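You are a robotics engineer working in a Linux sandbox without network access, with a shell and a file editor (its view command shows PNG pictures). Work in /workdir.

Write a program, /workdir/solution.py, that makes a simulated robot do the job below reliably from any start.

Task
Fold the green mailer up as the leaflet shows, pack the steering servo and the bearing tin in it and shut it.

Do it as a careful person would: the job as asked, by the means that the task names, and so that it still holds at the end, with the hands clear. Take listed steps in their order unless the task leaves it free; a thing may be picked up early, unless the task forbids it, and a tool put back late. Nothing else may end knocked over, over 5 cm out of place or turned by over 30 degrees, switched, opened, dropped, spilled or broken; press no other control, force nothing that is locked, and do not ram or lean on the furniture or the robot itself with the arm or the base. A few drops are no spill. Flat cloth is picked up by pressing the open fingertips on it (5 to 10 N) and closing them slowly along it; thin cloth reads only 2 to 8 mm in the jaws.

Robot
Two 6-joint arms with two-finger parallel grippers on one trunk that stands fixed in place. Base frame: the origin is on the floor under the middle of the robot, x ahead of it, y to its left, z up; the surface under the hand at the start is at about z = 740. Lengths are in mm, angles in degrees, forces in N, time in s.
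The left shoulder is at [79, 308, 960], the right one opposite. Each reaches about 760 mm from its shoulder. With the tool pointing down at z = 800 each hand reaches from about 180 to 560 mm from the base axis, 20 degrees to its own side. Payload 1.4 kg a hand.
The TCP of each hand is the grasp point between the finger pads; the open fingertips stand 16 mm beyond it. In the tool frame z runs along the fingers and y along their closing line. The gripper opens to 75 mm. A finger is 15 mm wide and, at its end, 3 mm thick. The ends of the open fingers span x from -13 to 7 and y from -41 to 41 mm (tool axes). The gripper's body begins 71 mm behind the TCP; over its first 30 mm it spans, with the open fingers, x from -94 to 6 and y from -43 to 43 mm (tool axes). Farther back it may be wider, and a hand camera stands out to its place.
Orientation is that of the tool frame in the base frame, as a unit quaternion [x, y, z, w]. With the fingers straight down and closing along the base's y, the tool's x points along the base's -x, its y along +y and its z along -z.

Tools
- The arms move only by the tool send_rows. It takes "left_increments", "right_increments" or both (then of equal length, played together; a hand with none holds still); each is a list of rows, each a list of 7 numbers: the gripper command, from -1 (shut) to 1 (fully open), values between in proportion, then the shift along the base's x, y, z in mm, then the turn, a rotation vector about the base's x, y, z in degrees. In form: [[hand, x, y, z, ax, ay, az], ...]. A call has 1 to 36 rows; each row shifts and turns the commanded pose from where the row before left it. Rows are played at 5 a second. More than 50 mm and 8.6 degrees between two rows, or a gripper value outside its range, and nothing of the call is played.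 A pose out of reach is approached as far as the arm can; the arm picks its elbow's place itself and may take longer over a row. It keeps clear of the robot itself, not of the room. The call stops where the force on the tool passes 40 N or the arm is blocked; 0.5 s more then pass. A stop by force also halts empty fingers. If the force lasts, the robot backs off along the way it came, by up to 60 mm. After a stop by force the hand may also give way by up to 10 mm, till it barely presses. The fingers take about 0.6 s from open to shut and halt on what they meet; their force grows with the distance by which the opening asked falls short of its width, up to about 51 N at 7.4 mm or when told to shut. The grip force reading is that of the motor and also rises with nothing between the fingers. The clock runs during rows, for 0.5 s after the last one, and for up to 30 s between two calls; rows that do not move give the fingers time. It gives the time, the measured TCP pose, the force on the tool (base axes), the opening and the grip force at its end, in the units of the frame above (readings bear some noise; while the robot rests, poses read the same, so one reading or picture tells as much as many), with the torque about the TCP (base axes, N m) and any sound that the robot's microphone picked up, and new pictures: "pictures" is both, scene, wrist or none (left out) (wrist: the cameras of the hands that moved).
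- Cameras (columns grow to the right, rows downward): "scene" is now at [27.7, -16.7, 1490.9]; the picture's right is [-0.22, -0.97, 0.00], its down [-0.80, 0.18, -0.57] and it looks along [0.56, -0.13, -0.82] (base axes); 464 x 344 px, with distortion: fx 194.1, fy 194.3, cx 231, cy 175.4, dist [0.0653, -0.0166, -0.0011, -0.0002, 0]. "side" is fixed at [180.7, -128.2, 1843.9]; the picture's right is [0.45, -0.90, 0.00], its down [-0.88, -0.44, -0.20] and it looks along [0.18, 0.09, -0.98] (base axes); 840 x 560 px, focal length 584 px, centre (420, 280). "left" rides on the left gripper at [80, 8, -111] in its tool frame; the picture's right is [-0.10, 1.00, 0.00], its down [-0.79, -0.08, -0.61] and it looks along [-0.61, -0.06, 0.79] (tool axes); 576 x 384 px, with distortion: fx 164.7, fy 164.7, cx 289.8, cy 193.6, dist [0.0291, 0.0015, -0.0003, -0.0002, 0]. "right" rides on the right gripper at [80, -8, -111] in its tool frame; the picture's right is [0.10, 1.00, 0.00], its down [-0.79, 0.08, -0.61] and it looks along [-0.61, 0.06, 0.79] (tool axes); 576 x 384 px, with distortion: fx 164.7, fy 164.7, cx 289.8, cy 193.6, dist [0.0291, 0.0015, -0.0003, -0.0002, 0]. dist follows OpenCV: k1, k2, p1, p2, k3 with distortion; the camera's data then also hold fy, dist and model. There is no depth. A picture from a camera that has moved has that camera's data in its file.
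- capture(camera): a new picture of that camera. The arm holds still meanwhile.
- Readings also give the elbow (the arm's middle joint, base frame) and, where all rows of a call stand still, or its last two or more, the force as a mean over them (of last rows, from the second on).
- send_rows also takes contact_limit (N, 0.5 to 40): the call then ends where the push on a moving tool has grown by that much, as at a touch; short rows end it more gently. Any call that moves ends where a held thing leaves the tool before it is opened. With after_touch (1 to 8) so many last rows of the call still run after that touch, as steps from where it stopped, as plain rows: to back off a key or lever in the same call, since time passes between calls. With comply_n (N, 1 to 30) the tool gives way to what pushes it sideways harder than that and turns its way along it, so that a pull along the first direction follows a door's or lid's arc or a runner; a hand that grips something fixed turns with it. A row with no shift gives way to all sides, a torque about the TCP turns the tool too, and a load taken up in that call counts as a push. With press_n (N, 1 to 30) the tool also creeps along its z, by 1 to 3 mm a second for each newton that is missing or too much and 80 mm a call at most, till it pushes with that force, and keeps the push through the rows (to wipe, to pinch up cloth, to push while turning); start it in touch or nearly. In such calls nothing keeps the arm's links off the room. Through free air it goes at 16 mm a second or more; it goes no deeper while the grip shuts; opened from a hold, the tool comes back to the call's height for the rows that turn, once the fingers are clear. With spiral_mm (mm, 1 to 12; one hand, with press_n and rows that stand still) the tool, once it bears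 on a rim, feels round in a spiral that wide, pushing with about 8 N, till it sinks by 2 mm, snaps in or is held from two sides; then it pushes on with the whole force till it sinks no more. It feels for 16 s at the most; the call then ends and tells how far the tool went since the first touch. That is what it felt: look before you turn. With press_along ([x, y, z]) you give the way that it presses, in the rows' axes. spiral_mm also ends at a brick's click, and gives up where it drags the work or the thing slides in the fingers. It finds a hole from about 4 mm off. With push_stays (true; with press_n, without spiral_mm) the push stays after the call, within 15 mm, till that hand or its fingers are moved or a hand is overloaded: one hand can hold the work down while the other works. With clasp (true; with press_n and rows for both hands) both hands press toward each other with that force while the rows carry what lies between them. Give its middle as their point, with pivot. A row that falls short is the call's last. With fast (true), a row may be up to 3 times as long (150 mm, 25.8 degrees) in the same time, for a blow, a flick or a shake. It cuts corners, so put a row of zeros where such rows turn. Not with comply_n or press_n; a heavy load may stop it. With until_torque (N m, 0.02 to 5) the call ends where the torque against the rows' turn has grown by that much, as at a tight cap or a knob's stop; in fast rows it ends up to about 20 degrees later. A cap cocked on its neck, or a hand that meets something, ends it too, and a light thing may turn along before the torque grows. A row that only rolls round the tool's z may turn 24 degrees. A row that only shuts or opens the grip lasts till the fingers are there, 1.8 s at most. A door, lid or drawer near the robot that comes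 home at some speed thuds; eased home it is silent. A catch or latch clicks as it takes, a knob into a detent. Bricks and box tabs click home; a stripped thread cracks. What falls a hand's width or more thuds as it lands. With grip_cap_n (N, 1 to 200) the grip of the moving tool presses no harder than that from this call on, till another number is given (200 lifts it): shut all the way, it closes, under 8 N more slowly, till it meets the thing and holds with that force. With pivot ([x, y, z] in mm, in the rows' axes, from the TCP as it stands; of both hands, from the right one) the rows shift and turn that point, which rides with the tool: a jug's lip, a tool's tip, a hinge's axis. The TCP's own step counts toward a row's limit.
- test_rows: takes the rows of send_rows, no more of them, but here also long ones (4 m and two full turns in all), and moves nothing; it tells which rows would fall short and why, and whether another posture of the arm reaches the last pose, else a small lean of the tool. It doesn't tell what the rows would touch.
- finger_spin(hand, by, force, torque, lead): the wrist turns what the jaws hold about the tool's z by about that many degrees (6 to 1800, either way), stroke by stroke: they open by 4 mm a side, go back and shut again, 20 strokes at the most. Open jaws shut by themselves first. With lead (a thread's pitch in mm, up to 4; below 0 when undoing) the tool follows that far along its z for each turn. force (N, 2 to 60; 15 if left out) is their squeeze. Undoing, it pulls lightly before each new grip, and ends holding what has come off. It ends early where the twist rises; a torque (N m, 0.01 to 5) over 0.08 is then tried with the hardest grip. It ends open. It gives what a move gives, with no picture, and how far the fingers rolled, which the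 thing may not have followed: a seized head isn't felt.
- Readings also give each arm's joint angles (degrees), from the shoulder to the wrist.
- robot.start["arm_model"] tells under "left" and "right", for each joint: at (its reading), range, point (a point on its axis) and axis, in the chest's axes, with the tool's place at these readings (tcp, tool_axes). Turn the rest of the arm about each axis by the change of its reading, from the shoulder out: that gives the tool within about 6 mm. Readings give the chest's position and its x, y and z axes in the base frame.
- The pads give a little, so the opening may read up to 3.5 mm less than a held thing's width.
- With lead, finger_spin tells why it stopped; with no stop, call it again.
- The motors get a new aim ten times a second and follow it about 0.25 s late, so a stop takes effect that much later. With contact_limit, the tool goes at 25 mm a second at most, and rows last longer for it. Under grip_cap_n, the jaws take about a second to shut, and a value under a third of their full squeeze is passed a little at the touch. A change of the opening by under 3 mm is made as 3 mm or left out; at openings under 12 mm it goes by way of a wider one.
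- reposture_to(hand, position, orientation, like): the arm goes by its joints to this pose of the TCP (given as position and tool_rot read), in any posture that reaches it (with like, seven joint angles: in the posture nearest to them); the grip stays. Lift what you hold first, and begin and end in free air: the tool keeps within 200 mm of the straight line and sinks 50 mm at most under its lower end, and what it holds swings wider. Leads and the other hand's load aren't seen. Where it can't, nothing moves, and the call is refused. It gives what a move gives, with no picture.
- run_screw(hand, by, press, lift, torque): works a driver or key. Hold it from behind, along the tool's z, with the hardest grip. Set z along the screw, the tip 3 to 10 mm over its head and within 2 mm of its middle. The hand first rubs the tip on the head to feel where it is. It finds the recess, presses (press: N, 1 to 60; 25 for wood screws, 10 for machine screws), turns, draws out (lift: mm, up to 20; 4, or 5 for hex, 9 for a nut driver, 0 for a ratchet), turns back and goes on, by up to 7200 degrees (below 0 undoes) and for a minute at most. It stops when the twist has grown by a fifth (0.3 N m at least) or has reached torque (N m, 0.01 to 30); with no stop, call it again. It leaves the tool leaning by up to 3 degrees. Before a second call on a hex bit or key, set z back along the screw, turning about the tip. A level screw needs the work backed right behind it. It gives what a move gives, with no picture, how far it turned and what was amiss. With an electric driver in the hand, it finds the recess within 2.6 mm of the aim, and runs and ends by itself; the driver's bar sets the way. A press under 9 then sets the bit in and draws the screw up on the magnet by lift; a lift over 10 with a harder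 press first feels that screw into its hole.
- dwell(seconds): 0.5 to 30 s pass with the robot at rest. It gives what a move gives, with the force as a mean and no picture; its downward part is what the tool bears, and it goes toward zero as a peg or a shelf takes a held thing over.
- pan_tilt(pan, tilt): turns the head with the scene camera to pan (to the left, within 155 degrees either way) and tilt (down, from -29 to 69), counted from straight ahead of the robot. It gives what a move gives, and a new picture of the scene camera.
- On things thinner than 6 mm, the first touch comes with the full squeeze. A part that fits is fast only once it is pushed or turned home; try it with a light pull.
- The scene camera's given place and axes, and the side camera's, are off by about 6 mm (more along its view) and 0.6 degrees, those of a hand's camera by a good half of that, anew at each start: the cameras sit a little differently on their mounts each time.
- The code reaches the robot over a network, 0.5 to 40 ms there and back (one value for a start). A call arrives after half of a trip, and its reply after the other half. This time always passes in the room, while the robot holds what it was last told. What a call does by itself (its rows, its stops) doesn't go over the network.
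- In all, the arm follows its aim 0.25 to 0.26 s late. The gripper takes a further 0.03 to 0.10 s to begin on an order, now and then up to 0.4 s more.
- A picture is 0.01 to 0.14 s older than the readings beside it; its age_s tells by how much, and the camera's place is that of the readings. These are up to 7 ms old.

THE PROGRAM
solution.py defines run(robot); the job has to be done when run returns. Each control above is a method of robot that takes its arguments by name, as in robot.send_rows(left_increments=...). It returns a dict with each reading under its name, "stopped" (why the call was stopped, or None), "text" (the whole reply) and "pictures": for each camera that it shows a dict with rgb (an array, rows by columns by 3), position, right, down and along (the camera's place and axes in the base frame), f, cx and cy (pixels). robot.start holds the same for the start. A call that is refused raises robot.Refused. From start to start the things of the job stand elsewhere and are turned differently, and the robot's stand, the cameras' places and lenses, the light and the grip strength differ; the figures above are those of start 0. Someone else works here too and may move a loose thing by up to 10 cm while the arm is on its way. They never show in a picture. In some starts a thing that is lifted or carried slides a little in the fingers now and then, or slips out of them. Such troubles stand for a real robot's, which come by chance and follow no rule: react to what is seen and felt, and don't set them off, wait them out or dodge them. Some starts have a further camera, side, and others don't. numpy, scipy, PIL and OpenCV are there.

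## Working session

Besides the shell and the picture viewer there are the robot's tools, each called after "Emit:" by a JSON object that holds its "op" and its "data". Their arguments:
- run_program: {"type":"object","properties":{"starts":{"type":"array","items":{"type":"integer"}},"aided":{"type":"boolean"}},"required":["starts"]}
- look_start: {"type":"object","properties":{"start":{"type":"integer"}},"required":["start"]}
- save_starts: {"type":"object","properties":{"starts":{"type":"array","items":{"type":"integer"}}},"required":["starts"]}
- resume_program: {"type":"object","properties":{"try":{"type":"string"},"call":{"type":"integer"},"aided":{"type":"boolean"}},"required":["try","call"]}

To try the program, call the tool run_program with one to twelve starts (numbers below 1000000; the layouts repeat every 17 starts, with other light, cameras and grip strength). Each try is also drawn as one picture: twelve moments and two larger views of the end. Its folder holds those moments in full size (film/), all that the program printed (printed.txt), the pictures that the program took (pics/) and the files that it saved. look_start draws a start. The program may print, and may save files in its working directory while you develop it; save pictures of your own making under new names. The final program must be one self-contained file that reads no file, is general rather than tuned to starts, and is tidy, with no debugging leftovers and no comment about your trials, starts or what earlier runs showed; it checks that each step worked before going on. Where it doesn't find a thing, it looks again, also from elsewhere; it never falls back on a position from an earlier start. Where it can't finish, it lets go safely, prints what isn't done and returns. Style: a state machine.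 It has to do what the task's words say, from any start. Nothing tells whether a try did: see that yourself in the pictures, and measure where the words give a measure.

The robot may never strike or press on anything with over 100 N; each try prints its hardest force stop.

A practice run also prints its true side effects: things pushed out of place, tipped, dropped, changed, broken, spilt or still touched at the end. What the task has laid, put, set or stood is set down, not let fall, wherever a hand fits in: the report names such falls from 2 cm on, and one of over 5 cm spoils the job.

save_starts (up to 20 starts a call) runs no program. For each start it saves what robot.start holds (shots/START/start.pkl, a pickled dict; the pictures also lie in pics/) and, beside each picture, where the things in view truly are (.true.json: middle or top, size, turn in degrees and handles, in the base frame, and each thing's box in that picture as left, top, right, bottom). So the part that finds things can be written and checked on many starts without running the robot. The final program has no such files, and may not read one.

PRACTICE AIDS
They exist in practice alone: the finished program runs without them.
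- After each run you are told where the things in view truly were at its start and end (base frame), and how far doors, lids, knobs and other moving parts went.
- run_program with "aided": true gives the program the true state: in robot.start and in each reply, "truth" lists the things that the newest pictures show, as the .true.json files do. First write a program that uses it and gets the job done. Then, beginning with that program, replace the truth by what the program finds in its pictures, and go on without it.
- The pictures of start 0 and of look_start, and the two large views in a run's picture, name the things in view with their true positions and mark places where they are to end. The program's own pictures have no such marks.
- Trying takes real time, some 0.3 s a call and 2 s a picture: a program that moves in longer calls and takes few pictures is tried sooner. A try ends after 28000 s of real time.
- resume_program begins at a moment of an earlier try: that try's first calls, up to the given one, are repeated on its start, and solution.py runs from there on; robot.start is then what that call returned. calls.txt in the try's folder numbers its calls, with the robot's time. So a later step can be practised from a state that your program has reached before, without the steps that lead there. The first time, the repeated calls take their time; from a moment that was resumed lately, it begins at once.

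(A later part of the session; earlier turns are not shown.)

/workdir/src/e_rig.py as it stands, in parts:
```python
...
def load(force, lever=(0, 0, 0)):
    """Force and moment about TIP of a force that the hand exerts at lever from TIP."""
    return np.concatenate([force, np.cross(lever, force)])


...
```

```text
truly, parts that move: green mailer left front ear turns from 90 (shut) to 0 (open) degrees: -0 at the start, -17.5 to 144 on the way, 89.5 at the end; green mailer left outer wall turns from 90 (shut) to 0 (open) degrees: -0 at the start, -0.5 to 90.4 on the way, 89.5 at the end; green mailer left wall top turns from 90 (shut) to 0 (open) degrees: 0 at the start, -0.1 to 99.4 on the way, 85 at the end; green mailer right outer wall turns from 90 (shut) to 0 (open) degrees: -0 at the start, -0.5 to 90.4 on the way, 89.6 at the end; green mailer left inner wall turns from 90 (shut) to 0 (open) degrees: 0 at the start, 0 to 107.9 on the way, 94.3 at the end; green mailer right wall top turns from 90 (shut) to 0 (open) degrees: 0 at the start, -2.5 to 86.5 on the way, 81.5 at the end; green mailer right front ear turns from 90 (shut) to 0 (open) degrees: -0 at the start, -17.5 to 143.2 on the way, 89.5 at the end; green mailer right back ear turns from 90 (shut) to 0 (open) degrees: 0 at the start, -10.1 to 137.8 on the way, 89.5 at the end
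563 END done

start 8107: the program ran to its end; ended at 1162 s after 532 calls; force stops 0; side effects: none; picture: runs/148_start8107/film.png
truly, at the start (base frame, mm): green mailer middle [364.0, -44.0, 741.0], turned -73.0 degrees; steering servo middle [481.0, 223.0, 750.0], turned -75.0 degrees; green mailer inside top [367.0, -43.0, 743.0], turned -73.0 degrees; bearing tin middle [467.0, -410.0, 748.0], turned -74.0 degrees; green mailer right front ear middle [318.0, -175.0, 741.0], turned to -0.0 degrees (shut 90.0, open 0.0); green mailer right wall top middle [409.0, -191.0, 741.0], turned to 0.0 degrees (shut 90.0, open 0.0); green mailer right outer wall middle [400.0, -159.0, 741.0], turned to -0.0 degrees (shut 90.0, open 0.0); green mailer right inner wall middle [419.0, -221.0, 741.0], turned to 0.0 degrees (shut 90.0, open 0.0); green mailer left front ear middle [252.0, 37.0, 741.0], turned to -0.0 degrees (shut 90.0, open 0.0); green mailer left outer wall middle [328.0, 71.0, 741.0], turned to -0.0 degrees (shut 90.0, open 0.0); green mailer left wall top middle [318.0, 102.0, 741.0], turned to 0.0 degrees (shut 90.0, open 0.0); green mailer left inner wall middle [308.0, 133.0, 741.0], turned to 0.0 degrees (shut 90.0, open 0.0); green mailer front wall middle [284.0, -69.0, 741.0], turned to 0.0 degrees (shut 90.0, open 0.0); green mailer right back ear middle [475.0, -126.0, 741.0], turned to 0.0 degrees (shut 90.0, open 0.0); green mailer left back ear middle [409.0, 86.0, 741.0], turned to 0.0 degrees (shut 90.0, open 0.0); green mailer back wall middle [443.0, -19.0, 741.0], turned to -0.0 degrees (shut 90.0, open 0.0)
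truly, at the end (base frame, mm): green mailer middle [388.0, 6.0, 741.0], turned -98.0 degrees; steering servo middle [402.0, 36.0, 753.0], turned -2.0 degrees; green mailer inside top [392.0, 6.0, 743.0], turned -98.0 degrees; bearing tin middle [388.0, -22.0, 751.0], turned -84.0 degrees; green mailer left front ear middle [371.0, 98.0, 770.0], turned to 89.5 degrees (shut 90.0, open 0.0); green mailer left wall top middle [401.0, 93.0, 801.0], turned to 83.6 degrees (shut 90.0, open 0.0); green mailer right wall top middle [375.0, -80.0, 801.0], turned to 80.9 degrees (shut 90.0, open 0.0); green mailer left outer wall middle [402.0, 97.0, 771.0], turned to 89.6 degrees (shut 90.0, open 0.0); green mailer left inner wall middle [401.0, 89.0, 772.0], turned to 95.7 degrees (shut 90.0, open 0.0); green mailer right front ear middle [345.0, -76.0, 770.0], turned to 89.5 degrees (shut 90.0, open 0.0); green mailer right outer wall middle [375.0, -84.0, 771.0], turned to 89.6 degrees (shut 90.0, open 0.0); green mailer left lid wing middle [401.0, 84.0, 777.0], turned to 93.2 degrees (shut 90.0, open 0.0); green mailer right inner wall middle [376.0, -76.0, 773.0], turned to 98.3 degrees (shut 90.0, open 0.0); green mailer right lid wing middle [378.0, -71.0, 777.0], turned to 93.2 degrees (shut 90.0, open 0.0); green mailer right back ear middle [405.0, -85.0, 769.0], turned to 89.5 degrees (shut 90.0, open 0.0); green mailer left back ear middle [431.0, 89.0, 769.0], turned to 89.5 degrees (shut 90.0, open 0.0)
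truly, parts that move: green mailer right front ear turns from 90 (shut) to 0 (open) degrees: -0 at the start, -11.1 to 141.2 on the way, 89.5 at the end; green mailer right wall top turns from 90 (shut) to 0 (open) degrees: 0 at the start, 0 to 90.1 on the way, 80.9 at the end; green mailer right outer wall turns from 90 (shut) to 0 (open) degrees: -0 at the start, -0 to 90.4 on the way, 89.6 at the end; green mailer right inner wall turns from 90 (shut) to 0 (open) degrees: 0 at the start, 0 to 111.2 on the way, 98.3 at the end; green mailer left front ear turns from 90 (shut) to 0 (open) degrees: -0 at the start, -11.1 to 144.5 on the way, 89.5 at the end; green mailer left outer wall turns from 90 (shut) to 0 (open) degrees: -0 at the start, -0 to 90.4 on the way, 89.6 at the end; green mailer left wall top turns from 90 (shut) to 0 (open) degrees: 0 at the start, -3.7 to 98.2 on the way, 83.6 at the end; green mailer left inner wall turns from 90 (shut) to 0 (open) degrees: 0 at the start, -0.5 to 108.1 on the way, 95.7 at the end
532 END done

start 8108: the program ran to its end; ended at 1188 s after 549 calls; force stops 0; side effects: none; picture: runs/148_start8108/film.png
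truly, at the start (base frame, mm): green mailer middle [246.0, -22.0, 741.0], turned -122.0 degrees; steering servo middle [349.0, 315.0, 750.0], turned -114.0 degrees; green mailer inside top [249.0, -24.0, 743.0], turned -122.0 degrees; bearing tin middle [337.0, -327.0, 748.0], turned -58.0 degrees; green mailer right back ear middle [256.0, -160.0, 741.0], turned to 0.0 degrees (shut 90.0, open 0.0); green mailer left wall top middle [328.0, 108.0, 741.0], turned to 0.0 degrees (shut 90.0, open 0.0); green mailer right lid wing middle [332.0, -196.0, 741.0], turned to 0.0 degrees (shut 90.0, open 0.0); green mailer left inner wall middle [345.0, 135.0, 741.0], turned to 0.0 degrees (shut 90.0, open 0.0); green mailer left outer wall middle [310.0, 80.0, 741.0], turned to -0.0 degrees (shut 90.0, open 0.0); green mailer back wall middle [317.0, -67.0, 741.0], turned to -0.0 degrees (shut 90.0, open 0.0); green mailer left front ear middle [236.0, 116.0, 741.0], turned to -0.0 degrees (shut 90.0, open 0.0); green mailer lid middle [386.0, -110.0, 741.0], turned to -0.0 degrees (shut 90.0, open 0.0); green mailer left back ear middle [375.0, 28.0, 741.0], turned to 0.0 degrees (shut 90.0, open 0.0); green mailer right outer wall middle [182.0, -124.0, 741.0], turned to -0.0 degrees (shut 90.0, open 0.0); green mailer right wall top middle [164.0, -152.0, 741.0], turned to 0.0 degrees (shut 90.0, open 0.0); green mailer tuck flap middle [452.0, -152.0, 741.0], turned to -0.0 degrees (shut 90.0, open 0.0)
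truly, at the end (base frame, mm): green mailer middle [404.0, 13.0, 741.0], turned -98.0 degrees; steering servo middle [416.0, 41.0, 753.0], turned 173.0 degrees; green mailer inside top [408.0, 13.0, 743.0], turned -98.0 degrees; bearing tin middle [406.0, -15.0, 751.0], turned -128.0 degrees; green mailer left front ear middle [386.0, 104.0, 770.0], turned to 89.5 degrees (shut 90.0, open 0.0); green mailer left wall top middle [416.0, 100.0, 801.0], turned to 84.7 degrees (shut 90.0, open 0.0); orange phase lead middle [603.0, -459.0, 750.0]; blue phase lead middle [604.0, 417.0, 750.0]; yellow phase lead middle [603.0, 507.0, 750.0]; green mailer left outer wall middle [417.0, 104.0, 771.0], turned to 89.5 degrees (shut 90.0, open 0.0); green mailer right wall top middle [392.0, -73.0, 801.0], turned to 79.5 degrees (shut 90.0, open 0.0); green mailer left inner wall middle [416.0, 96.0, 772.0], turned to 94.6 degrees (shut 90.0, open 0.0); green mailer left lid wing middle [416.0, 90.0, 777.0], turned to 95.4 degrees (shut 90.0, open 0.0); green mailer right outer wall middle [392.0, -77.0, 771.0], turned to 89.6 degrees (shut 90.0, open 0.0); green mailer right inner wall middle [393.0, -70.0, 773.0], turned to 99.7 degrees (shut 90.0, open 0.0); second lead board middle [628.0, -459.0, 743.0], turned -90.0 degrees
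truly, parts that move: green mailer right back ear turns from 90 (shut) to 0 (open) degrees: 0 at the start, -10.6 to 140.8 on the way, 89.5 at the end; green mailer left wall top turns from 90 (shut) to 0 (open) degrees: 0 at the start, 0 to 98.3 on the way, 84.7 at the end; green mailer right lid wing turns from 90 (shut) to 0 (open) degrees: 0 at the start, 0 to 159 on the way, 94.5 at the end; green mailer left inner wall turns from 90 (shut) to 0 (open) degrees: 0 at the start, 0 to 108.5 on the way, 94.6 at the end; green mailer left outer wall turns from 90 (shut) to 0 (open) degrees: -0 at the start, -0 to 90.4 on the way, 89.5 at the end; green mailer back wall turns from 90 (shut) to 0 (open) degrees: -0 at the start, -0 to 91.3 on the way, 91.2 at the end; green mailer left front ear turns from 90 (shut) to 0 (open) degrees: -0 at the start, -18.3 to 143.9 on the way, 89.5 at the end; green mailer lid turns from 90 (shut) to 0 (open) degrees: -0 at the start, -6.7 to 91.3 on the way, 91.3 at the end
549 END done

start 8109: the program ran to its end; ended at 1153 s after 535 calls; force stops 0; side effects: none; picture: runs/148_start8109/film.png
truly, at the start (base frame, mm): green mailer middle [383.0, -140.0, 741.0], turned -120.0 degrees; steering servo middle [473.0, 240.0, 750.0], turned -125.0 degrees; green mailer inside top [386.0, -142.0, 743.0], turned -120.0 degrees; bearing tin middle [466.0, -376.0, 748.0], turned -86.0 degrees; green mailer right inner wall middle [290.0, -301.0, 741.0], turned to 0.0 degrees (shut 90.0, open 0.0); green mailer right wall top middle [306.0, -273.0, 741.0], turned to 0.0 degrees (shut 90.0, open 0.0); yellow phase lead middle [703.0, 457.0, 750.0]; green mailer right back ear middle [399.0, -277.0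, 741.0], turned to 0.0 degrees (shut 90.0, open 0.0); blue phase lead middle [704.0, 367.0, 750.0]; green mailer right outer wall middle [323.0, -244.0, 741.0], turned to -0.0 degrees (shut 90.0, open 0.0); green mailer right lid wing middle [476.0, -310.0, 741.0], turned to 0.0 degrees (shut 90.0, open 0.0); first lead board middle [728.0, 412.0, 743.0], turned -90.0 degrees; green mailer right front ear middle [256.0, -195.0, 741.0], turned to -0.0 degrees (shut 90.0, open 0.0)
truly, at the end (base frame, mm): green mailer middle [407.0, 7.0, 741.0], turned -101.0 degrees; steering servo middle [417.0, 33.0, 753.0], turned 170.0 degrees; green mailer inside top [411.0, 6.0, 743.0], turned -101.0 degrees; bearing tin middle [403.0, -20.0, 751.0], turned -160.0 degrees; green mailer right wall top middle [390.0, -79.0, 801.0], turned to 80.5 degrees (shut 90.0, open 0.0); green mailer left front ear middle [394.0, 99.0, 770.0], turned to 89.5 degrees (shut 90.0, open 0.0); green mailer left wall top middle [424.0, 93.0, 801.0], turned to 84.5 degrees (shut 90.0, open 0.0); green mailer right front ear middle [360.0, -73.0, 770.0], turned to 89.5 degrees (shut 90.0, open 0.0); green mailer right outer wall middle [389.0, -82.0, 771.0], turned to 89.6 degrees (shut 90.0, open 0.0); green mailer right inner wall middle [391.0, -75.0, 773.0], turned to 98.7 degrees (shut 90.0, open 0.0); green mailer left outer wall middle [425.0, 96.0, 771.0], turned to 89.5 degrees (shut 90.0, open 0.0); green mailer right lid wing middle [393.0, -69.0, 777.0], turned to 95.2 degrees (shut 90.0, open 0.0); green mailer right back ear middle [419.0, -85.0, 769.0], turned to 89.5 degrees (shut 90.0, open 0.0); green mailer left inner wall middle [423.0, 89.0, 772.0], turned to 94.7 degrees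 (shut 90.0, open 0.0); green mailer left lid wing middle [423.0, 84.0, 777.0], turned to 93.4 degrees (shut 90.0, open 0.0)
truly, parts that move: green mailer right inner wall turns from 90 (shut) to 0 (open) degrees: 0 at the start, -1.4 to 112.3 on the way, 98.7 at the end; green mailer right wall top turns from 90 (shut) to 0 (open) degrees: 0 at the start, -4.3 to 90.1 on the way, 80.5 at the end; green mailer right back ear turns from 90 (shut) to 0 (open) degrees: 0 at the start, -10.4 to 140.9 on the way, 89.5 at the end; green mailer right outer wall turns from 90 (shut) to 0 (open) degrees: -0 at the start, -0 to 90.4 on the way, 89.6 at the end; green mailer right lid wing turns from 90 (shut) to 0 (open) degrees: 0 at the start, 0 to 161.2 on the way, 95.2 at the end; green mailer right front ear turns from 90 (shut) to 0 (open) degrees: -0 at the start, -13.4 to 144.1 on the way, 89.5 at the end; green mailer back wall turns from 90 (shut) to 0 (open) degrees: -0 at the start, -0.1 to 91.3 on the way, 91.2 at the end; green mailer front wall turns from 90 (shut) to 0 (open) degrees: 0 at the start, 0 to 141.3 on the way, 89.2 at the end
535 END done

start 8110: the program ran to its end; ended at 1138 s after 518 calls; force stops 0; side effects: none; picture: runs/148_start8110/film.png
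truly, at the start (base frame, mm): green mailer middle [347.0, -81.0, 741.0], turned -75.0 degrees; steering servo middle [400.0, 230.0, 750.0], turned -81.0 degrees; green mailer inside top [351.0, -80.0, 743.0], turned -75.0 degrees; bearing tin middle [402.0, -412.0, 748.0], turned -112.0 degrees; green mailer left wall top middle [309.0, 68.0, 741.0], turned to 0.0 degrees (shut 90.0, open 0.0); green mailer left inner wall middle [301.0, 99.0, 741.0], turned to 0.0 degrees (shut 90.0, open 0.0); green mailer left outer wall middle [317.0, 36.0, 741.0], turned to -0.0 degrees (shut 90.0, open 0.0); green mailer left back ear middle [399.0, 47.0, 741.0], turned to 0.0 degrees (shut 90.0, open 0.0); green mailer left front ear middle [240.0, 6.0, 741.0], turned to -0.0 degrees (shut 90.0, open 0.0); green mailer left lid wing middle [482.0, 59.0, 741.0], turned to 0.0 degrees (shut 90.0, open 0.0); green mailer back wall middle [428.0, -60.0, 741.0], turned to -0.0 degrees (shut 90.0, open 0.0); green mailer front wall middle [267.0, -102.0, 741.0], turned to 0.0 degrees (shut 90.0, open 0.0); green mailer lid middle [507.0, -39.0, 741.0], turned to -0.0 degrees (shut 90.0, open 0.0); green mailer tuck flap middle [583.0, -20.0, 741.0], turned to -0.0 degrees (shut 90.0, open 0.0); green mailer right back ear middle [455.0, -168.0, 741.0], turned to 0.0 degrees (shut 90.0, open 0.0); green mailer right outer wall middle [377.0, -197.0, 741.0], turned to -0.0 degrees (shut 90.0, open 0.0)
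truly, at the end (base frame, mm): green mailer middle [390.0, 10.0, 741.0], turned -100.0 degrees; steering servo middle [399.0, 38.0, 753.0], turned -5.0 degrees; green mailer inside top [394.0, 9.0, 743.0], turned -100.0 degrees; bearing tin middle [390.0, -18.0, 751.0], turned -125.0 degrees; green mailer left front ear middle [376.0, 101.0, 770.0], turned to 89.5 degrees (shut 90.0, open 0.0); green mailer left wall top middle [406.0, 96.0, 801.0], turned to 86.0 degrees (shut 90.0, open 0.0); green mailer right wall top middle [375.0, -77.0, 801.0], turned to 79.5 degrees (shut 90.0, open 0.0); green mailer left outer wall middle [407.0, 99.0, 771.0], turned to 89.5 degrees (shut 90.0, open 0.0); green mailer left inner wall middle [405.0, 92.0, 772.0], turned to 93.3 degrees (shut 90.0, open 0.0); green mailer right front ear middle [345.0, -71.0, 770.0], turned to 89.5 degrees (shut 90.0, open 0.0); green mailer right outer wall middle [374.0, -80.0, 771.0], turned to 89.6 degrees (shut 90.0, open 0.0); green mailer left lid wing middle [405.0, 86.0, 777.0], turned to 94.5 degrees (shut 90.0, open 0.0); green mailer right inner wall middle [375.0, -73.0, 773.0], turned to 99.6 degrees (shut 90.0, open 0.0); green mailer right lid wing middle [377.0, -67.0, 777.0], turned to 95.4 degrees (shut 90.0, open 0.0); green mailer right back ear middle [404.0, -82.0, 769.0], turned to 89.5 degrees (shut 90.0, open 0.0); green mailer left back ear middle [435.0, 90.0, 769.0], turned to 89.5 degrees (shut 90.0, open 0.0)
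truly, parts that move: green mailer left wall top turns from 90 (shut) to 0 (open) degrees: 0 at the start, -2.6 to 98.3 on the way, 86 at the end; green mailer left inner wall turns from 90 (shut) to 0 (open) degrees: 0 at the start, -0.8 to 111.2 on the way, 93.3 at the end; green mailer left outer wall turns from 90 (shut) to 0 (open) degrees: -0 at the start, -0 to 90.4 on the way, 89.5 at the end; green mailer left back ear turns from 90 (shut) to 0 (open) degrees: 0 at the start, -1 to 139.7 on the way, 89.5 at the end; green mailer left front ear turns from 90 (shut) to 0 (open) degrees: -0 at the start, -20.7 to 144.6 on the way, 89.5 at the end; green mailer left lid wing turns from 90 (shut) to 0 (open) degrees: 0 at the start, 0 to 158 on the way, 94.5 at the end; green mailer back wall turns from 90 (shut) to 0 (open) degrees: -0 at the start, -0 to 91.3 on the way, 91.2 at the end; green mailer front wall turns from 90 (shut) to 0 (open) degrees: 0 at the start, 0 to 143.8 on the way, 89.2 at the end
518 END done

start 8111: the program ran to its end; ended at 1241 s after 599 calls; force stops 0; side effects: none; picture: runs/148_start8111/film.png
truly, at the start (base frame, mm): green mailer middle [443.0, 142.0, 741.0], turned -102.0 degrees; steering servo middle [431.0, 402.0, 750.0], turned -120.0 degrees; green mailer inside top [447.0, 141.0, 743.0], turned -102.0 degrees; bearing tin middle [463.0, -230.0, 748.0], turned -66.0 degrees; green mailer left front ear middle [385.0, 268.0, 741.0], turned to -0.0 degrees (shut 90.0, open 0.0); green mailer left outer wall middle [467.0, 260.0, 741.0], turned to -0.0 degrees (shut 90.0, open 0.0); green mailer left wall top middle [474.0, 292.0, 741.0], turned to 0.0 degrees (shut 90.0, open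 0.0); green mailer left inner wall middle [481.0, 324.0, 741.0], turned to 0.0 degrees (shut 90.0, open 0.0); green mailer front wall middle [361.0, 159.0, 741.0], turned to 0.0 degrees (shut 90.0, open 0.0); green mailer right front ear middle [340.0, 50.0, 741.0], turned to -0.0 degrees (shut 90.0, open 0.0); green mailer right inner wall middle [405.0, -40.0, 741.0], turned to 0.0 degrees (shut 90.0, open 0.0); green mailer right wall top middle [411.0, -8.0, 741.0], turned to 0.0 degrees (shut 90.0, open 0.0); green mailer left back ear middle [546.0, 234.0, 741.0], turned to 0.0 degrees (shut 90.0, open 0.0); green mailer right outer wall middle [418.0, 24.0, 741.0], turned to -0.0 degrees (shut 90.0, open 0.0); green mailer back wall middle [525.0, 125.0, 741.0], turned to -0.0 degrees (shut 90.0, open 0.0); green mailer right back ear middle [500.0, 16.0, 741.0], turned to 0.0 degrees (shut 90.0, open 0.0)
truly, at the end (base frame, mm): green mailer middle [397.0, 4.0, 741.0], turned -103.0 degrees; green mailer inside top [401.0, 3.0, 743.0], turned -103.0 degrees; bearing tin middle [396.0, -24.0, 751.0], turned -113.0 degrees; green mailer left front ear middle [387.0, 96.0, 770.0], turned to 89.5 degrees (shut 90.0, open 0.0); green mailer right wall top middle [376.0, -82.0, 801.0], turned to 81.6 degrees (shut 90.0, open 0.0); green mailer left wall top middle [417.0, 89.0, 801.0], turned to 84.6 degrees (shut 90.0, open 0.0); green mailer right outer wall middle [375.0, -85.0, 771.0], turned to 89.6 degrees (shut 90.0, open 0.0); green mailer right front ear middle [346.0, -74.0, 770.0], turned to 89.5 degrees (shut 90.0, open 0.0); green mailer left outer wall middle [418.0, 92.0, 771.0], turned to 89.5 degrees (shut 90.0, open 0.0); green mailer right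 inner wall middle [377.0, -78.0, 773.0], turned to 97.6 degrees (shut 90.0, open 0.0); green mailer left inner wall middle [416.0, 85.0, 772.0], turned to 94.6 degrees (shut 90.0, open 0.0); green mailer right back ear middle [405.0, -89.0, 769.0], turned to 89.5 degrees (shut 90.0, open 0.0); green mailer right lid wing middle [379.0, -72.0, 777.0], turned to 93.9 degrees (shut 90.0, open 0.0); green mailer left lid wing middle [416.0, 79.0, 777.0], turned to 94.3 degrees (shut 90.0, open 0.0)
truly, parts that move: green mailer left front ear turns from 90 (shut) to 0 (open) degrees: -0 at the start, -19.8 to 146.4 on the way, 89.5 at the end; green mailer left outer wall turns from 90 (shut) to 0 (open) degrees: -0 at the start, -0 to 90.4 on the way, 89.5 at the end; green mailer left wall top turns from 90 (shut) to 0 (open) degrees: 0 at the start, 0 to 99 on the way, 84.6 at the end; green mailer left inner wall turns from 90 (shut) to 0 (open) degrees: 0 at the start, 0 to 108.5 on the way, 94.6 at the end; green mailer front wall turns from 90 (shut) to 0 (open) degrees: 0 at the start, 0 to 143.5 on the way, 89.2 at the end; green mailer right front ear turns from 90 (shut) to 0 (open) degrees: -0 at the start, -19.8 to 143.7 on the way, 89.5 at the end; green mailer right inner wall turns from 90 (shut) to 0 (open) degrees: 0 at the start, -0.6 to 111.6 on the way, 97.6 at the end; green mailer right wall top turns from 90 (shut) to 0 (open) degrees: 0 at the start, -5.5 to 88.3 on the way, 81.6 at the end
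599 END done

start 8112: the program ran to its end; ended at 1293 s after 613 calls; force stops 0; side effects: none; picture: runs/148_start8112/film.png
truly, at the start (base frame, mm): green mailer middle [306.0, 51.0, 741.0], turned -63.0 degrees; steering servo middle [428.0, 345.0, 750.0], turned -89.0 degrees; green mailer inside top [310.0, 53.0, 743.0], turned -63.0 degrees; bearing tin middle [385.0, -256.0, 748.0], turned -71.0 degrees; green mailer right front ear middle [285.0, -86.0, 741.0], turned to -0.0 degrees (shut 90.0, open 0.0); green mailer right wall top middle [377.0, -85.0, 741.0], turned to 0.0 degrees (shut 90.0, open 0.0); green mailer right outer wall middle [362.0, -56.0, 741.0], turned to -0.0 degrees (shut 90.0, open 0.0); green mailer right inner wall middle [392.0, -114.0, 741.0], turned to 0.0 degrees (shut 90.0, open 0.0); green mailer left back ear middle [328.0, 187.0, 741.0], turned to 0.0 degrees (shut 90.0, open 0.0); green mailer left outer wall middle [251.0, 158.0, 741.0], turned to -0.0 degrees (shut 90.0, open 0.0); green mailer left wall top middle [235.0, 187.0, 741.0], turned to 0.0 degrees (shut 90.0, open 0.0); green mailer back wall middle [380.0, 89.0, 741.0], turned to -0.0 degrees (shut 90.0, open 0.0); green mailer left inner wall middle [221.0, 215.0, 741.0], turned to 0.0 degrees (shut 90.0, open 0.0); green mailer front wall middle [232.0, 12.0, 741.0], turned to 0.0 degrees (shut 90.0, open 0.0); green mailer left lid wing middle [407.0, 217.0, 741.0], turned to 0.0 degrees (shut 90.0, open 0.0); green mailer left front ear middle [182.0, 111.0, 741.0], turned to -0.0 degrees (shut 90.0, open 0.0)
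truly, at the end (base frame, mm): green mailer middle [394.0, 13.0, 741.0], turned -101.0 degrees; steering servo middle [412.0, 42.0, 753.0], turned -8.0 degrees; green mailer inside top [398.0, 12.0, 743.0], turned -101.0 degrees; bearing tin middle [398.0, -18.0, 751.0], turned -97.0 degrees; green mailer left front ear middle [381.0, 105.0, 770.0], turned to 89.5 degrees (shut 90.0, open 0.0); green mailer left wall top middle [411.0, 99.0, 801.0], turned to 83.7 degrees (shut 90.0, open 0.0); green mailer right wall top middle [377.0, -73.0, 801.0], turned to 83.2 degrees (shut 90.0, open 0.0); green mailer left outer wall middle [412.0, 102.0, 771.0], turned to 89.6 degrees (shut 90.0, open 0.0); green mailer left inner wall middle [411.0, 95.0, 772.0], turned to 95.6 degrees (shut 90.0, open 0.0); green mailer left lid wing middle [410.0, 90.0, 777.0], turned to 93.2 degrees (shut 90.0, open 0.0); green mailer right outer wall middle [376.0, -76.0, 771.0], turned to 89.6 degrees (shut 90.0, open 0.0); green mailer right front ear middle [347.0, -67.0, 770.0], turned to 89.5 degrees (shut 90.0, open 0.0); green mailer right inner wall middle [378.0, -69.0, 772.0], turned to 96.1 degrees (shut 90.0, open 0.0); green mailer right lid wing middle [379.0, -64.0, 777.0], turned to 93.0 degrees (shut 90.0, open 0.0); green mailer right back ear middle [406.0, -79.0, 769.0], turned to 89.5 degrees (shut 90.0, open 0.0); green mailer left back ear middle [440.0, 93.0, 769.0], turned to 89.5 degrees (shut 90.0, open 0.0)
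truly, parts that move: green mailer right front ear turns from 90 (shut) to 0 (open) degrees: -0 at the start, -11.3 to 141 on the way, 89.5 at the end; green mailer right wall top turns from 90 (shut) to 0 (open) degrees: 0 at the start, -0.1 to 91 on the way, 83.2 at the end; green mailer right outer wall turns from 90 (shut) to 0 (open) degrees: -0 at the start, -0 to 90.4 on the way, 89.6 at the end; green mailer right inner wall turns from 90 (shut) to 0 (open) degrees: 0 at the start, -0.1 to 111.1 on the way, 96.1 at the end; green mailer left back ear turns from 90 (shut) to 0 (open) degrees: 0 at the start, -0.9 to 141 on the way, 89.5 at the end; green mailer left outer wall turns from 90 (shut) to 0 (open) degrees: -0 at the start, -0.5 to 90.4 on the way, 89.6 at the end; green mailer left wall top turns from 90 (shut) to 0 (open) degrees: 0 at the start, -2.9 to 98.6 on the way, 83.7 at the end; green mailer back wall turns from 90 (shut) to 0 (open) degrees: -0 at the start, -0 to 91.3 on the way, 91.2 at the end
613 END done
```

```bash
cd /workdir && grep -H '!!' runs/148_*/log.txt | grep -v "is folded" | sed 's/runs.148_start//; s/.log.txt//' | cut -c1-110; sed -n '/^[0-9]* shut/,$p' runs/148_start8103/log.txt | cut -c5-140 | sed 's/_tuck//; s/ r([^)]*)//' | head -110
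```

```text
8103:  !! 496 shut: the tuck flap hasn't followed the fingers
8103:  !! 521 shut: the tuck flap hasn't followed the fingers
8103:  !! 545 shut: the tuck flap hasn't followed the fingers
8103:  !! 569 shut: the tuck flap hasn't followed the fingers
8103:  !! 593 shut: the tuck flap hasn't followed the fingers
8103:  !! 617 shut: the tuck flap hasn't followed the fingers
8103:  !! 641 shut: the tuck flap hasn't followed the fingers
8103:  !! 668 shut: the tuck flap hasn't followed the fingers
8103:  !! 693 shut: the tuck flap hasn't followed the fingers
8103:  !! 704 Gave up at the step shut. Not done: shutting the lid.
8111:  !! 72 clear: the bearing tin isn't in the jaws
8111:  !! 95 clear: the bearing tin isn't where it was seen
shut
  485 fork:32  R(44,29,203) e(-0,1,-1) F(1,7,1) w31 front=90 lid=1 (388,-6) -90 t0
  488 fork:36  R(46,11,190) e(2,-1,2) F(1,4,3) w23 back=91 lid=5 tuck=49 (388,-6) -90 t0
  490 fork:36  R(46,4,181) e(2,1,2) F(-0,3,4) w23 tuck=62 (388,-6) -90 t0
  492 fork:36  R(46,2,174) e(2,1,3) F(1,3,5) w22 lid=7 tuck=73 (388,-6) -90 t0
  494 fork:36  R(46,-0,163) e(2,-0,1) F(-0,1,5) w23 tuck=87 (388,-6) -90 t0
  496 fork:36  R(56,-16,117) e(12,-18,-37) F(-0,1,1) w22 lid=2 tuck=55 (389,-6) -89 t0
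 496 shut: the tuck flap hasn't followed the fingers
recover
 (390,-3) -89 e(0,-2) 0.1  tuck=43(+2)
shut
  509 fork:32  R(43,21,204) e(-1,1,4) F(-0,5,1) w30 lid=1 (390,-7) -89 t0
  513 fork:36  R(44,8,185) e(0,1,1) F(-0,4,2) w23 lid=4 tuck=59 (390,-7) -89 t0
  515 fork:36  R(44,1,176) e(0,1,1) F(0,3,3) w22 lid=7 tuck=71 (390,-7) -89 t0
  517 fork:36  R(44,-3,167) e(0,-0,-0) F(-1,3,3) w23 tuck=81 (390,-7) -89 t0
  519 fork:36  R(44,-4,160) e(0,-2,-0) F(-1,2,2) w22 lid=10 tuck=91 (390,-7) -89 t0
  521 fork:36  R(56,-16,120) e(12,-15,-32) F(-0,2,2) w22 lid=3 tuck=56 (390,-7) -89 t0
 521 shut: the tuck flap hasn't followed the fingers
recover
 (391,-4) -88 e(1,-1) 0.4  tuck=45(+1)
shut
  534 fork:32  R(42,19,201) e(-2,-1,1) F(-0,5,0) w31 lid=1 (390,-8) -89 t0
  537 fork:36  R(44,6,183) e(1,-0,-0) F(1,4,2) w23 lid=4 tuck=65 (390,-8) -89 t0
  539 fork:36  R(45,-1,173) e(1,-0,-1) F(0,4,2) w23 lid=7 tuck=76 (390,-8) -89 t0
  541 fork:36  R(45,-4,165) e(1,-1,-2) F(-1,3,2) w23 tuck=86 (390,-8) -89 t0
  543 fork:36  R(45,-7,155) e(1,-4,-4) F(-0,2,2) w23 tuck=100 (390,-8) -89 t0
  545 fork:36  R(53,-13,125) e(9,-12,-27) F(0,1,2) w23 lid=3 tuck=56 (391,-8) -88 t0
 545 shut: the tuck flap hasn't followed the fingers
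recover
 (392,-4) -88 e(1,-2) -0.2  tuck=46(+1)
shut
  558 fork:32  R(43,18,199) e(-1,-0,0) F(0,5,1) w30 lid=1 (391,-8) -88 t0
  561 fork:36  R(44,7,183) e(-0,1,0) F(0,5,2) w23 lid=5 tuck=62 (391,-8) -88 t0
  563 fork:36  R(44,-1,174) e(-0,-0,0) F(-1,3,2) w23 lid=8 tuck=72 (391,-8) -88 t0
  565 fork:36  R(44,-3,166) e(0,-0,-0) F(0,3,2) w23 tuck=82 (391,-8) -88 t0
  567 fork:36  R(44,-4,159) e(-0,-1,-1) F(-1,3,2) w23 lid=9 tuck=92 (391,-8) -88 t0
  569 fork:36  R(54,-16,122) e(10,-14,-31) F(1,-0,2) w23 lid=3 tuck=57 (391,-8) -88 t0
 569 shut: the tuck flap hasn't followed the fingers
recover
 (393,-5) -88 e(2,-2) 0.2  tuck=44(+1)
shut
  582 fork:32  R(43,18,199) e(-1,-1,-1) F(-0,6,0) w30 lid=1 (391,-9) -88 t0
  585 fork:36  R(44,7,184) e(0,1,0) F(-0,4,2) w23 lid=4 tuck=61 (391,-9) -88 t0
  587 fork:36  R(44,1,175) e(0,2,0) F(0,4,3) w23 lid=7 tuck=72 (391,-9) -88 t0
  589 fork:36  R(44,-3,166) e(0,-0,-0) F(-1,3,3) w23 lid=8 tuck=82 (391,-9) -88 t0
  591 fork:36  R(44,-4,159) e(0,-1,-0) F(-1,2,3) w23 tuck=91 (391,-9) -88 t0
  593 fork:36  R(55,-17,121) e(11,-15,-31) F(1,1,2) w23 lid=3 tuck=57 (392,-9) -88 t0
 593 shut: the tuck flap hasn't followed the fingers
recover
 (393,-5) -87 e(1,-1) -0.5  tuck=45(+1)
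shut
  606 fork:32  R(43,19,200) e(-1,-1,-0) F(1,7,1) w30 lid=1 (392,-10) -87 t0
  609 fork:36  R(44,7,183) e(-0,1,0) F(0,4,2) w23 lid=5 tuck=62 (392,-10) -87 t0
  611 fork:36  R(44,-1,174) e(-0,-0,-0) F(0,4,2) w23 lid=8 tuck=71 (392,-10) -87 t0
  613 fork:36  R(44,-4,166) e(0,-1,-0) F(0,3,3) w23 tuck=81 (392,-10) -87 t0
  615 fork:36  R(44,-4,158) e(-0,-1,-1) F(-1,2,2) w23 lid=10 tuck=92 (392,-10) -87 t0
  617 fork:36  R(53,-15,121) e(9,-14,-31) F(1,0,1) w23 lid=3 tuck=58 (392,-10) -87 t0
 617 shut: the tuck flap hasn't followed the fingers
recover
 (393,-6) -87 e(0,-1) -0.1  tuck=45(+1)
shut
  630 fork:32  R(43,19,200) e(-1,1,1) F(0,5,0) w30 lid=1 (393,-11) -87 t0
  633 fork:36  R(45,4,181) e(1,-2,-2) F(-0,5,1) w23 lid=5 tuck=68 (393,-11) -87 t0
  635 fork:36  R(45,-1,172) e(1,-0,-2) F(-0,4,1) w23 lid=7 tuck=77 (393,-11) -87 t0
  637 fork:36  R(44,-4,165) e(1,-1,-2) F(-1,4,2) w23 tuck=86 (393,-11) -87 t0
  639 fork:36  R(44,-5,156) e(0,-2,-3) F(-1,2,2) w23 tuck=97 (393,-11) -87 t0
  641 fork:36  R(53,-11,127) e(9,-10,-25) F(0,1,1) w23 lid=3 tuck=58 (393,-11) -87 t0
 641 shut: the tuck flap hasn't followed the fingers
recover
 (394,-7) -86 e(1,-1) -0.5  tuck=46(+1)
shut
  654 fork:32  R(43,19,204) e(-1,0,5) F(1,5,1) w30 lid=1 (393,-12) -86 t0
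  660 fork:36  R(45,6,182) e(1,0,-1) F(1,4,2) w23 lid=4 tuck=67 (393,-12) -86 t0
  662 fork:36  R(45,-1,172) e(1,-0,-2) F(0,3,3) w23 lid=7 tuck=77 (393,-12) -86 t0
  664 fork:36  R(45,-4,164) e(1,-1,-2) F(-0,3,3) w23 tuck=86 (393,-12) -86 t0
  666 fork:36  R(46,-8,154) e(2,-5,-5) F(-0,2,2) w23 tuck=99 (393,-12) -86 t0
  668 fork:36  R(51,-14,128) e(7,-13,-24) F(1,0,3) w23 lid=3 tuck=58 (394,-12) -86 t0
 668 shut: the tuck flap hasn't followed the fingers
recover
 (395,-8) -86 e(1,-1) -0.0  tuck=46(+1)
shut
  681 fork:32  R(42,17,202) e(-2,-2,3) F(-1,5,1) w30 lid=1 (394,-12) -86 t0
  685 fork:36  R(46,6,183) e(2,1,0) F(0,4,3) w23 lid=5 tuck=62 (394,-12) -86 t0
  687 fork:36  R(46,-1,174) e(2,0,-0) F(-1,4,2) w23 lid=7 tuck=73 (394,-12) -86 t0
  689 fork:36  R(46,-4,166) e(2,-0,-1) F(0,3,2) w23 tuck=83 (394,-12) -86 t0
  691 fork:36  R(46,-4,158) e(2,-1,-1) F(1,2,2) w23 tuck=94 (394,-12) -86 t0
  693 fork:36  R(53,-15,124) e(9,-13,-28) F(0,1,0) w23 lid=3 tuck=58 (394,-12) -86 t0
 693 shut: the tuck flap hasn't followed the fingers
recover
 (396,-9) -85 e(2,-1) 0.4  tuck=46(+1)
shut
 704 Gave up at the step shut. Not done: shutting the lid.
END ('give_up', 'shut')
```

```bash
cd /workdir && for s in 8101 8102 8104 8105 8106 8107 8108 8109 8110 8111 8112; do echo $s $(sed -n '/^[0-9]* shut/,$p' runs/148_start$s/log.txt | head -0) $(grep -B1 -m1 '^[0-9]* shut' runs/148_start$s/log.txt | head -1 | cut -c1-80); sed -n '/^[0-9]* shut/,$p' runs/148_start$s/log.txt | grep "fork_tuck:36" | tail -3 | cut -c7-140 | sed 's/fork_tuck:36//; s/ r([^)]*)//; s/ (.*t0//'; sed -n '/^[0-9]* shut/,$p' runs/148_start$s/log.txt | grep "pinch_tuck:22" | cut -c7-140 | sed 's/pinch_tuck:22//; s/ r([^)]*)//; s/ (.*t0//' | sed -n '1p;3p'; done; grep -B1 -m1 '^[0-9]* shut' runs/148_start8103/log.txt
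```

```text
8101 (393,-4) -90 e(-1,0) -0.7 tuck=36(+2)
537   R(45,-1,171) e(1,-1,1) F(1,3,4) w23 tuck=72
539   R(45,-2,162) e(1,-1,0) F(1,2,4) w23 tuck=86
541   R(45,0,152) e(1,-0,-2) F(2,-1,7) w24 tuck=101
551   L(-31,29,148) e(-2,-2,1) F(-1,-1,4) w57 lid=9 tuck=103
555   L(-31,25,137) e(-2,-2,-2) F(0,4,4) w39 tuck=122
8102 (391,-1) -90 e(-0,-0) 0.0 lid=-0(+1) tuck=38(+2)
486   R(46,3,172) e(2,0,1) F(1,4,4) w23 tuck=75
488   R(46,1,164) e(2,-1,1) F(1,2,4) w23 tuck=86
490   R(45,4,154) e(1,1,-1) F(2,-1,6) w24 tuck=103
499   L(-30,32,148) e(-0,-3,0) F(0,4,3) w56 tuck=105
503   L(-30,30,139) e(-1,-1,-1) F(1,3,4) w37 lid=7 tuck=126
8104 (392,-5) -90 e(-1,0) -0.2 tuck=36(+1)
543   R(47,-3,170) e(3,-1,1) F(1,2,4) w23 lid=9 tuck=74
545   R(47,-4,162) e(3,-2,1) F(1,1,5) w23 tuck=85
547   R(47,-0,150) e(3,0,-2) F(1,-1,7) w23 tuck=105
557   L(-32,29,141) e(-3,-1,-4) F(1,-0,4) w56 lid=11 tuck=111
561   L(-32,26,133) e(-3,-1,-5) F(0,5,3) w38 tuck=127
8105 (399,-1) -91 e(1,-0) -0.3 lid=0(+0) tuck=38(+2)
515   R(46,2,173) e(2,0,2) F(-1,3,4) w23 tuck=73
517   R(46,1,163) e(2,-0,1) F(0,2,4) w23 tuck=86
519   R(45,3,154) e(1,0,-1) F(2,-0,6) w23 tuck=102
532   L(-29,32,150) e(0,-2,2) F(0,2,5) w56 lid=8
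536   L(-30,28,137) e(-1,-2,-3) F(-0,4,3) w38 tuck=126
8106 (402,-0) -91 e(0,-2) -1.1 lid=0(+0) tuck=36(+1)
525   R(46,3,172) e(2,1,1) F(-0,2,4) w23 tuck=73
527   R(46,2,165) e(2,1,2) F(1,2,4) w23 tuck=83
529   R(46,5,154) e(2,3,-0) F(2,-1,6) w24 tuck=103
539   L(-31,34,148) e(-2,-1,0) F(0,6,4) w56 lid=9
543   L(-31,29,141) e(-2,-2,1) F(-0,4,3) w38 tuck=120
8107 (388,-1) -89 e(0,0) -0.2 lid=2(+1) tuck=36(+2)
490   R(45,-6,170) e(1,-4,1) F(-0,2,4) w23 tuck=72
492   R(44,-7,159) e(0,-4,-1) F(-0,2,5) w23 tuck=87
494   R(44,-5,149) e(-0,-4,-3) F(1,-1,7) w23 tuck=102
504   L(-30,24,141) e(-1,-3,-5) F(-1,-1,4) w57 lid=13 tuck=108
508   L(-30,24,133) e(-1,1,-4) F(1,3,2) w37 lid=10 tuck=128
8108 (400,1) -89 e(-1,0) 0.4 tuck=45(+2)
512   R(44,7,174) e(0,2,3) F(-0,0,3) w23 lid=6 tuck=68
514   R(44,8,168) e(0,3,4) F(1,2,4) w23 tuck=78
516   R(44,9,159) e(0,4,3) F(1,-1,8) w24 lid=4 tuck=95
525   L(-28,39,147) e(1,-2,-4) F(-1,-3,4) w59 lid=7 tuck=106
529   L(-28,32,138) e(1,-4,-4) F(2,6,3) w38 tuck=124
8109 (402,-5) -92 e(0,-0) -0.6 tuck=39(+2)
496   R(45,7,174) e(1,2,3) F(-1,2,4) w23 tuck=72
498   R(45,5,166) e(1,2,3) F(0,2,5) w23 tuck=83
500   R(44,9,157) e(0,4,1) F(2,-1,7) w24 tuck=101
511   L(-31,38,145) e(-2,-1,-4) F(-1,1,3) w56 tuck=109
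515   L(-31,34,139) e(-2,-1,-3) F(1,3,2) w38 tuck=124
8110 (396,1) -90 e(-0,-0) 0.6 tuck=36(+2) iL=93(+6)
477   R(46,2,172) e(2,-1,0) F(1,3,4) w23 tuck=76
479   R(46,1,164) e(2,-0,1) F(1,1,3) w23 tuck=87
481   R(46,4,153) e(2,1,-2) F(3,-1,6) w24 tuck=106
490   L(-30,34,147) e(-1,-0,0) F(-1,4,4) w54 tuck=108
494   L(-31,32,138) e(-2,1,-2) F(-0,3,2) w38 lid=6 tuck=128
8111 (401,-6) -92 e(-1,-1) -0.6 tuck=43(+2)
561   R(45,1,171) e(1,3,3) F(0,2,5) w23 tuck=72
563   R(45,-1,164) e(1,1,4) F(1,2,4) w23 tuck=81
565   R(44,3,154) e(0,4,1) F(1,-0,7) w24 tuck=99
575   L(-29,32,147) e(-0,-2,-1) F(1,2,4) w56 lid=11 tuck=105
579   L(-30,26,136) e(-1,-4,-4) F(0,5,4) w38 tuck=126
8112 (395,0) -89 e(-1,-1) -0.7 tuck=36(+2)
576   R(45,14,171) e(1,-0,-0) F(0,4,1) w23 lid=0 tuck=85
578   R(45,13,167) e(1,1,-0) F(-1,5,1) w23 tuck=90
580   R(45,11,162) e(1,0,-0) F(0,3,0) w23 lid=2 tuck=94
508   L(-31,25,143) e(-2,-2,-2) F(-0,1,5) w54 lid=11 tuck=107
512   L(-32,24,134) e(-3,-0,-4) F(1,3,2) w37 tuck=128
     (389,-1) -90 e(1,-1) 0.2  tuck=37(+2)
481 shut
```

```bash
cd /workdir && cat > tmp/fk.py <<'E'
import sys,pickle,numpy as np
np.set_printoptions(precision=1,suppress=True,linewidth=190,floatmode='fixed')
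d='runs/'+sys.argv[1]; lo,hi=int(sys.argv[2]),int(sys.argv[3])
O=pickle.load(open(d+'/obs.pkl','rb')); L={l['n']:l for l in pickle.load(open(d+'/log.pkl','rb'))}
for o in O:
    if o[0]=='cmd' and lo<=o[1]<=hi and o[2]=='right':
        r=L[o[1]]['r']; q=np.delete(r['right_joint angles'],2)
        print(o[1],'aim',o[3],'cmd-aim',o[4]-o[3],'h',np.round(o[5]).astype(int),'got-aim',q-o[3],'P',o[6][:3])
E
python3 tmp/fk.py 148_start8103 485 496;python3 tmp/fk.py 148_start8103 558 569; python3 tmp/fk.py 148_start8104 538 547; python3 tmp/fk.py 148_start8110 472 481; sed -n 1,200p src/c_arm.py | grep -n "SOFTNESS\|DEADBAND\|BACKLASH\|FLEX\|limits\|JOINT_PACE"
```

```text
486 aim [ 17.8  37.1  70.9  69.9  35.7 -61.2] cmd-aim [ 0.6 -1.2  0.5 -0.7  0.7  0.6] h [ 1 -1  1 -1  1  1] got-aim [ 0.1  0.8 -1.1  1.0 -0.3 -0.5] P [0.0 0.0 0.0]
487 aim [ 20.1  22.2  96.8  43.7  40.6 -59.0] cmd-aim [ 0.5 -0.5  1.0 -0.6  1.9  0.4] h [ 1 -1  1 -1  1  1] got-aim [-0.1  0.2 -0.8  1.6 -0.2 -0.9] P [ 0.4  0.0 -2.4]
489 aim [ 22.6  12.0 114.7  22.9  46.3 -59.0] cmd-aim [ 0.5 -0.2  1.4  0.4  2.3 -0.3] h [ 1 -1  1 -1  1  0] got-aim [-0.3  0.1 -0.6  1.1 -0.4 -0.9] P [ 0.6  0.0 -3.7]
491 aim [ 24.8   6.4 127.5   5.6  51.5 -60.7] cmd-aim [ 0.4  0.1  1.7  1.7  2.4 -0.5] h [ 1 -1  1 -1  1 -1] got-aim [-0.3 -0.1 -0.6  1.4 -0.4 -1.2] P [ 0.7  0.0 -4.7]
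493 aim [ 27.1   4.0 138.7 -12.5  56.7 -63.7] cmd-aim [ 0.4  0.3  1.9  2.9  2.1 -0.2] h [ 1 -1  1 -1  1 -1] got-aim [-0.2 -0.3  0.1  0.9 -0.4 -0.8] P [ 0.8  0.0 -5.4]
495 aim [ 29.3   6.1 148.2 -32.7  61.7 -67.9] cmd-aim [0.4 2.6 1.9 3.9 1.8 0.1] h [ 1  1  1 -1  1 -1] got-aim [0.0 2.3 1.6 4.1 0.6 0.1] P [ 0.8  0.0 -5.5]
559 aim [ 18.8  28.5  84.7  56.6  38.5 -63.1] cmd-aim [ 0.5 -1.2  0.7 -0.8  0.7  0.5] h [ 1 -1  1 -1  1  1] got-aim [ 0.3  0.2 -0.4  0.3 -0.1 -0.3] P [0.0 0.0 0.0]
560 aim [ 20.7  17.5 105.1  34.5  42.8 -62.1] cmd-aim [ 0.5 -0.6  1.1 -0.4  1.7  0.5] h [ 1 -1  1 -1  1  1] got-aim [ 0.3  0.1 -0.4  0.5  0.3 -0.2] P [ 0.3  0.0 -2.1]
562 aim [ 22.9   9.5 120.5  15.7  47.5 -62.7] cmd-aim [ 0.5 -0.4  1.4  0.4  1.9 -0.7] h [ 1 -1  1 -1  1 -1] got-aim [ 0.2 -0.0 -0.0  0.4  0.3 -0.3] P [ 0.5  0.0 -3.0]
564 aim [ 24.7   5.5 131.7  -0.5  51.8 -64.4] cmd-aim [ 0.4 -0.1  1.6  1.3  1.9 -0.5] h [ 1 -1  1 -1  1 -1] got-aim [ 0.1  0.1  0.2  0.3 -0.1 -0.6] P [ 0.6  0.0 -3.8]
566 aim [ 26.4   4.5 141.1 -16.8  55.8 -67.0] cmd-aim [ 0.4  0.1  1.7  2.1  1.8 -0.3] h [ 1 -1  1 -1  1 -1] got-aim [ 0.3 -0.1  0.1  0.7  0.2 -0.4] P [ 0.6  0.0 -4.1]
568 aim [ 28.0   7.2 149.0 -34.9  59.5 -70.4] cmd-aim [ 0.4  2.3  1.7  2.8  1.6 -0.1] h [ 1  1  1 -1  1 -1] got-aim [0.4 1.5 0.9 4.5 1.5 0.5] P [ 0.6  0.0 -4.3]
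538 aim [ 21.1  16.4 103.7  34.8  39.1 -55.3] cmd-aim [ 0.6 -0.3  0.9 -0.4  2.2  0.6] h [ 1 -1  1 -1  1  1] got-aim [-0.2 -0.2  0.1  0.8 -0.1 -0.3] P [ 0.4 -0.0 -2.4]
540 aim [ 24.0   6.4 120.5  14.8  45.4 -55.4] cmd-aim [ 0.5 -0.0  1.2  0.7  2.5 -0.2] h [ 1 -1  1 -1  1  0] got-aim [-0.4  0.0 -0.4  1.5 -0.2 -0.5] P [ 0.5 -0.0 -3.6]
542 aim [ 26.6   0.8 132.8  -2.0  51.2 -57.3] cmd-aim [ 0.5  0.2  1.5  1.9  2.4 -0.3] h [ 1 -1  1 -1  1 -1] got-aim [-0.3 -0.4  0.1  1.2 -0.1 -0.4] P [ 0.7 -0.0 -4.4]
544 aim [ 29.4  -1.3 143.9 -20.1  57.1 -60.5] cmd-aim [0.5 0.4 1.7 3.0 2.1 0.0] h [ 1 -1  1 -1  1 -1] got-aim [-0.5 -0.7  0.2  1.5 -0.7 -0.3] P [ 0.7 -0.0 -4.9]
546 aim [ 32.0   1.6 153.2 -40.8  62.7 -65.2] cmd-aim [0.5 2.7 1.7 3.8 1.8 0.3] h [ 1  1  1 -1  1 -1] got-aim [-0.4  0.3  0.3  0.5 -0.2 -0.5] P [ 0.8 -0.0 -5.0]
472 aim [ 19.7  23.5  94.2  44.4  37.4 -59.4] cmd-aim [ 0.5 -0.5  0.9 -0.5  2.3  0.5] h [ 1 -1  1 -1  1  1] got-aim [ 0.1 -0.4  0.4  0.2  0.4  0.3] P [ 0.4  0.0 -2.4]
474 aim [ 22.2  12.6 112.7  23.1  43.3 -59.3] cmd-aim [ 0.4 -0.1  1.2  0.4  2.5  0.1] h [ 1 -1  1 -1  1  0] got-aim [-0.0 -0.4  0.6 -0.1  0.3  0.4] P [ 0.5  0.0 -3.5]
476 aim [ 24.5   6.5 125.9   5.6  48.7 -61.0] cmd-aim [ 0.4  0.1  1.5  1.5  2.5 -0.4] h [ 1 -1  1 -1  1 -1] got-aim [ 0.2 -0.6  0.6  0.1  0.7  0.3] P [ 0.6  0.0 -4.3]
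478 aim [ 26.9   3.6 137.6 -12.7  54.2 -64.0] cmd-aim [ 0.4  0.2  1.6  2.6  2.2 -0.1] h [ 1 -1  1 -1  1 -1] got-aim [ 0.1 -0.5  0.4  0.4  0.3  0.1] P [ 0.7  0.0 -4.7]
480 aim [ 29.2   5.2 147.5 -33.1  59.4 -68.3] cmd-aim [0.4 2.5 1.6 3.4 1.9 0.2] h [ 1  1  1 -1  1 -1] got-aim [ 0.2  0.6  0.7 -1.1  0.9  0.2] P [ 0.7  0.0 -4.8]
4:SOFTNESS = np.degrees(1 / vec(80, 80, 80, 15, 15, 10))  # degrees that a motor gives for each N m
5:FLEX = vec(0.04, 0.04, 0.04, 0.6, 0.5, 0.6)  # and the joint beyond the motor
6:DEADBAND = vec(0.33, 1.05, 0.7, 0.7, 0.74, 0.58)  # degrees that a joint trails by friction
8:BACKLASH = vec(0.2, 0.08, 0.04, 0.07, 0.07, 0.09)
9:JOINT_PACE = 18  # degrees a row that a joint keeps up with
40:        self.limits = np.array(model["range"])[JOINTS]
80:        room = np.minimum(q - self.limits[:, 0], self.limits[:, 1] - q).min(1)
114:        return q, np.where(room > -99, np.minimum(q - self.limits[:, 0], self.limits[:, 1] - q).min(1), room)
```

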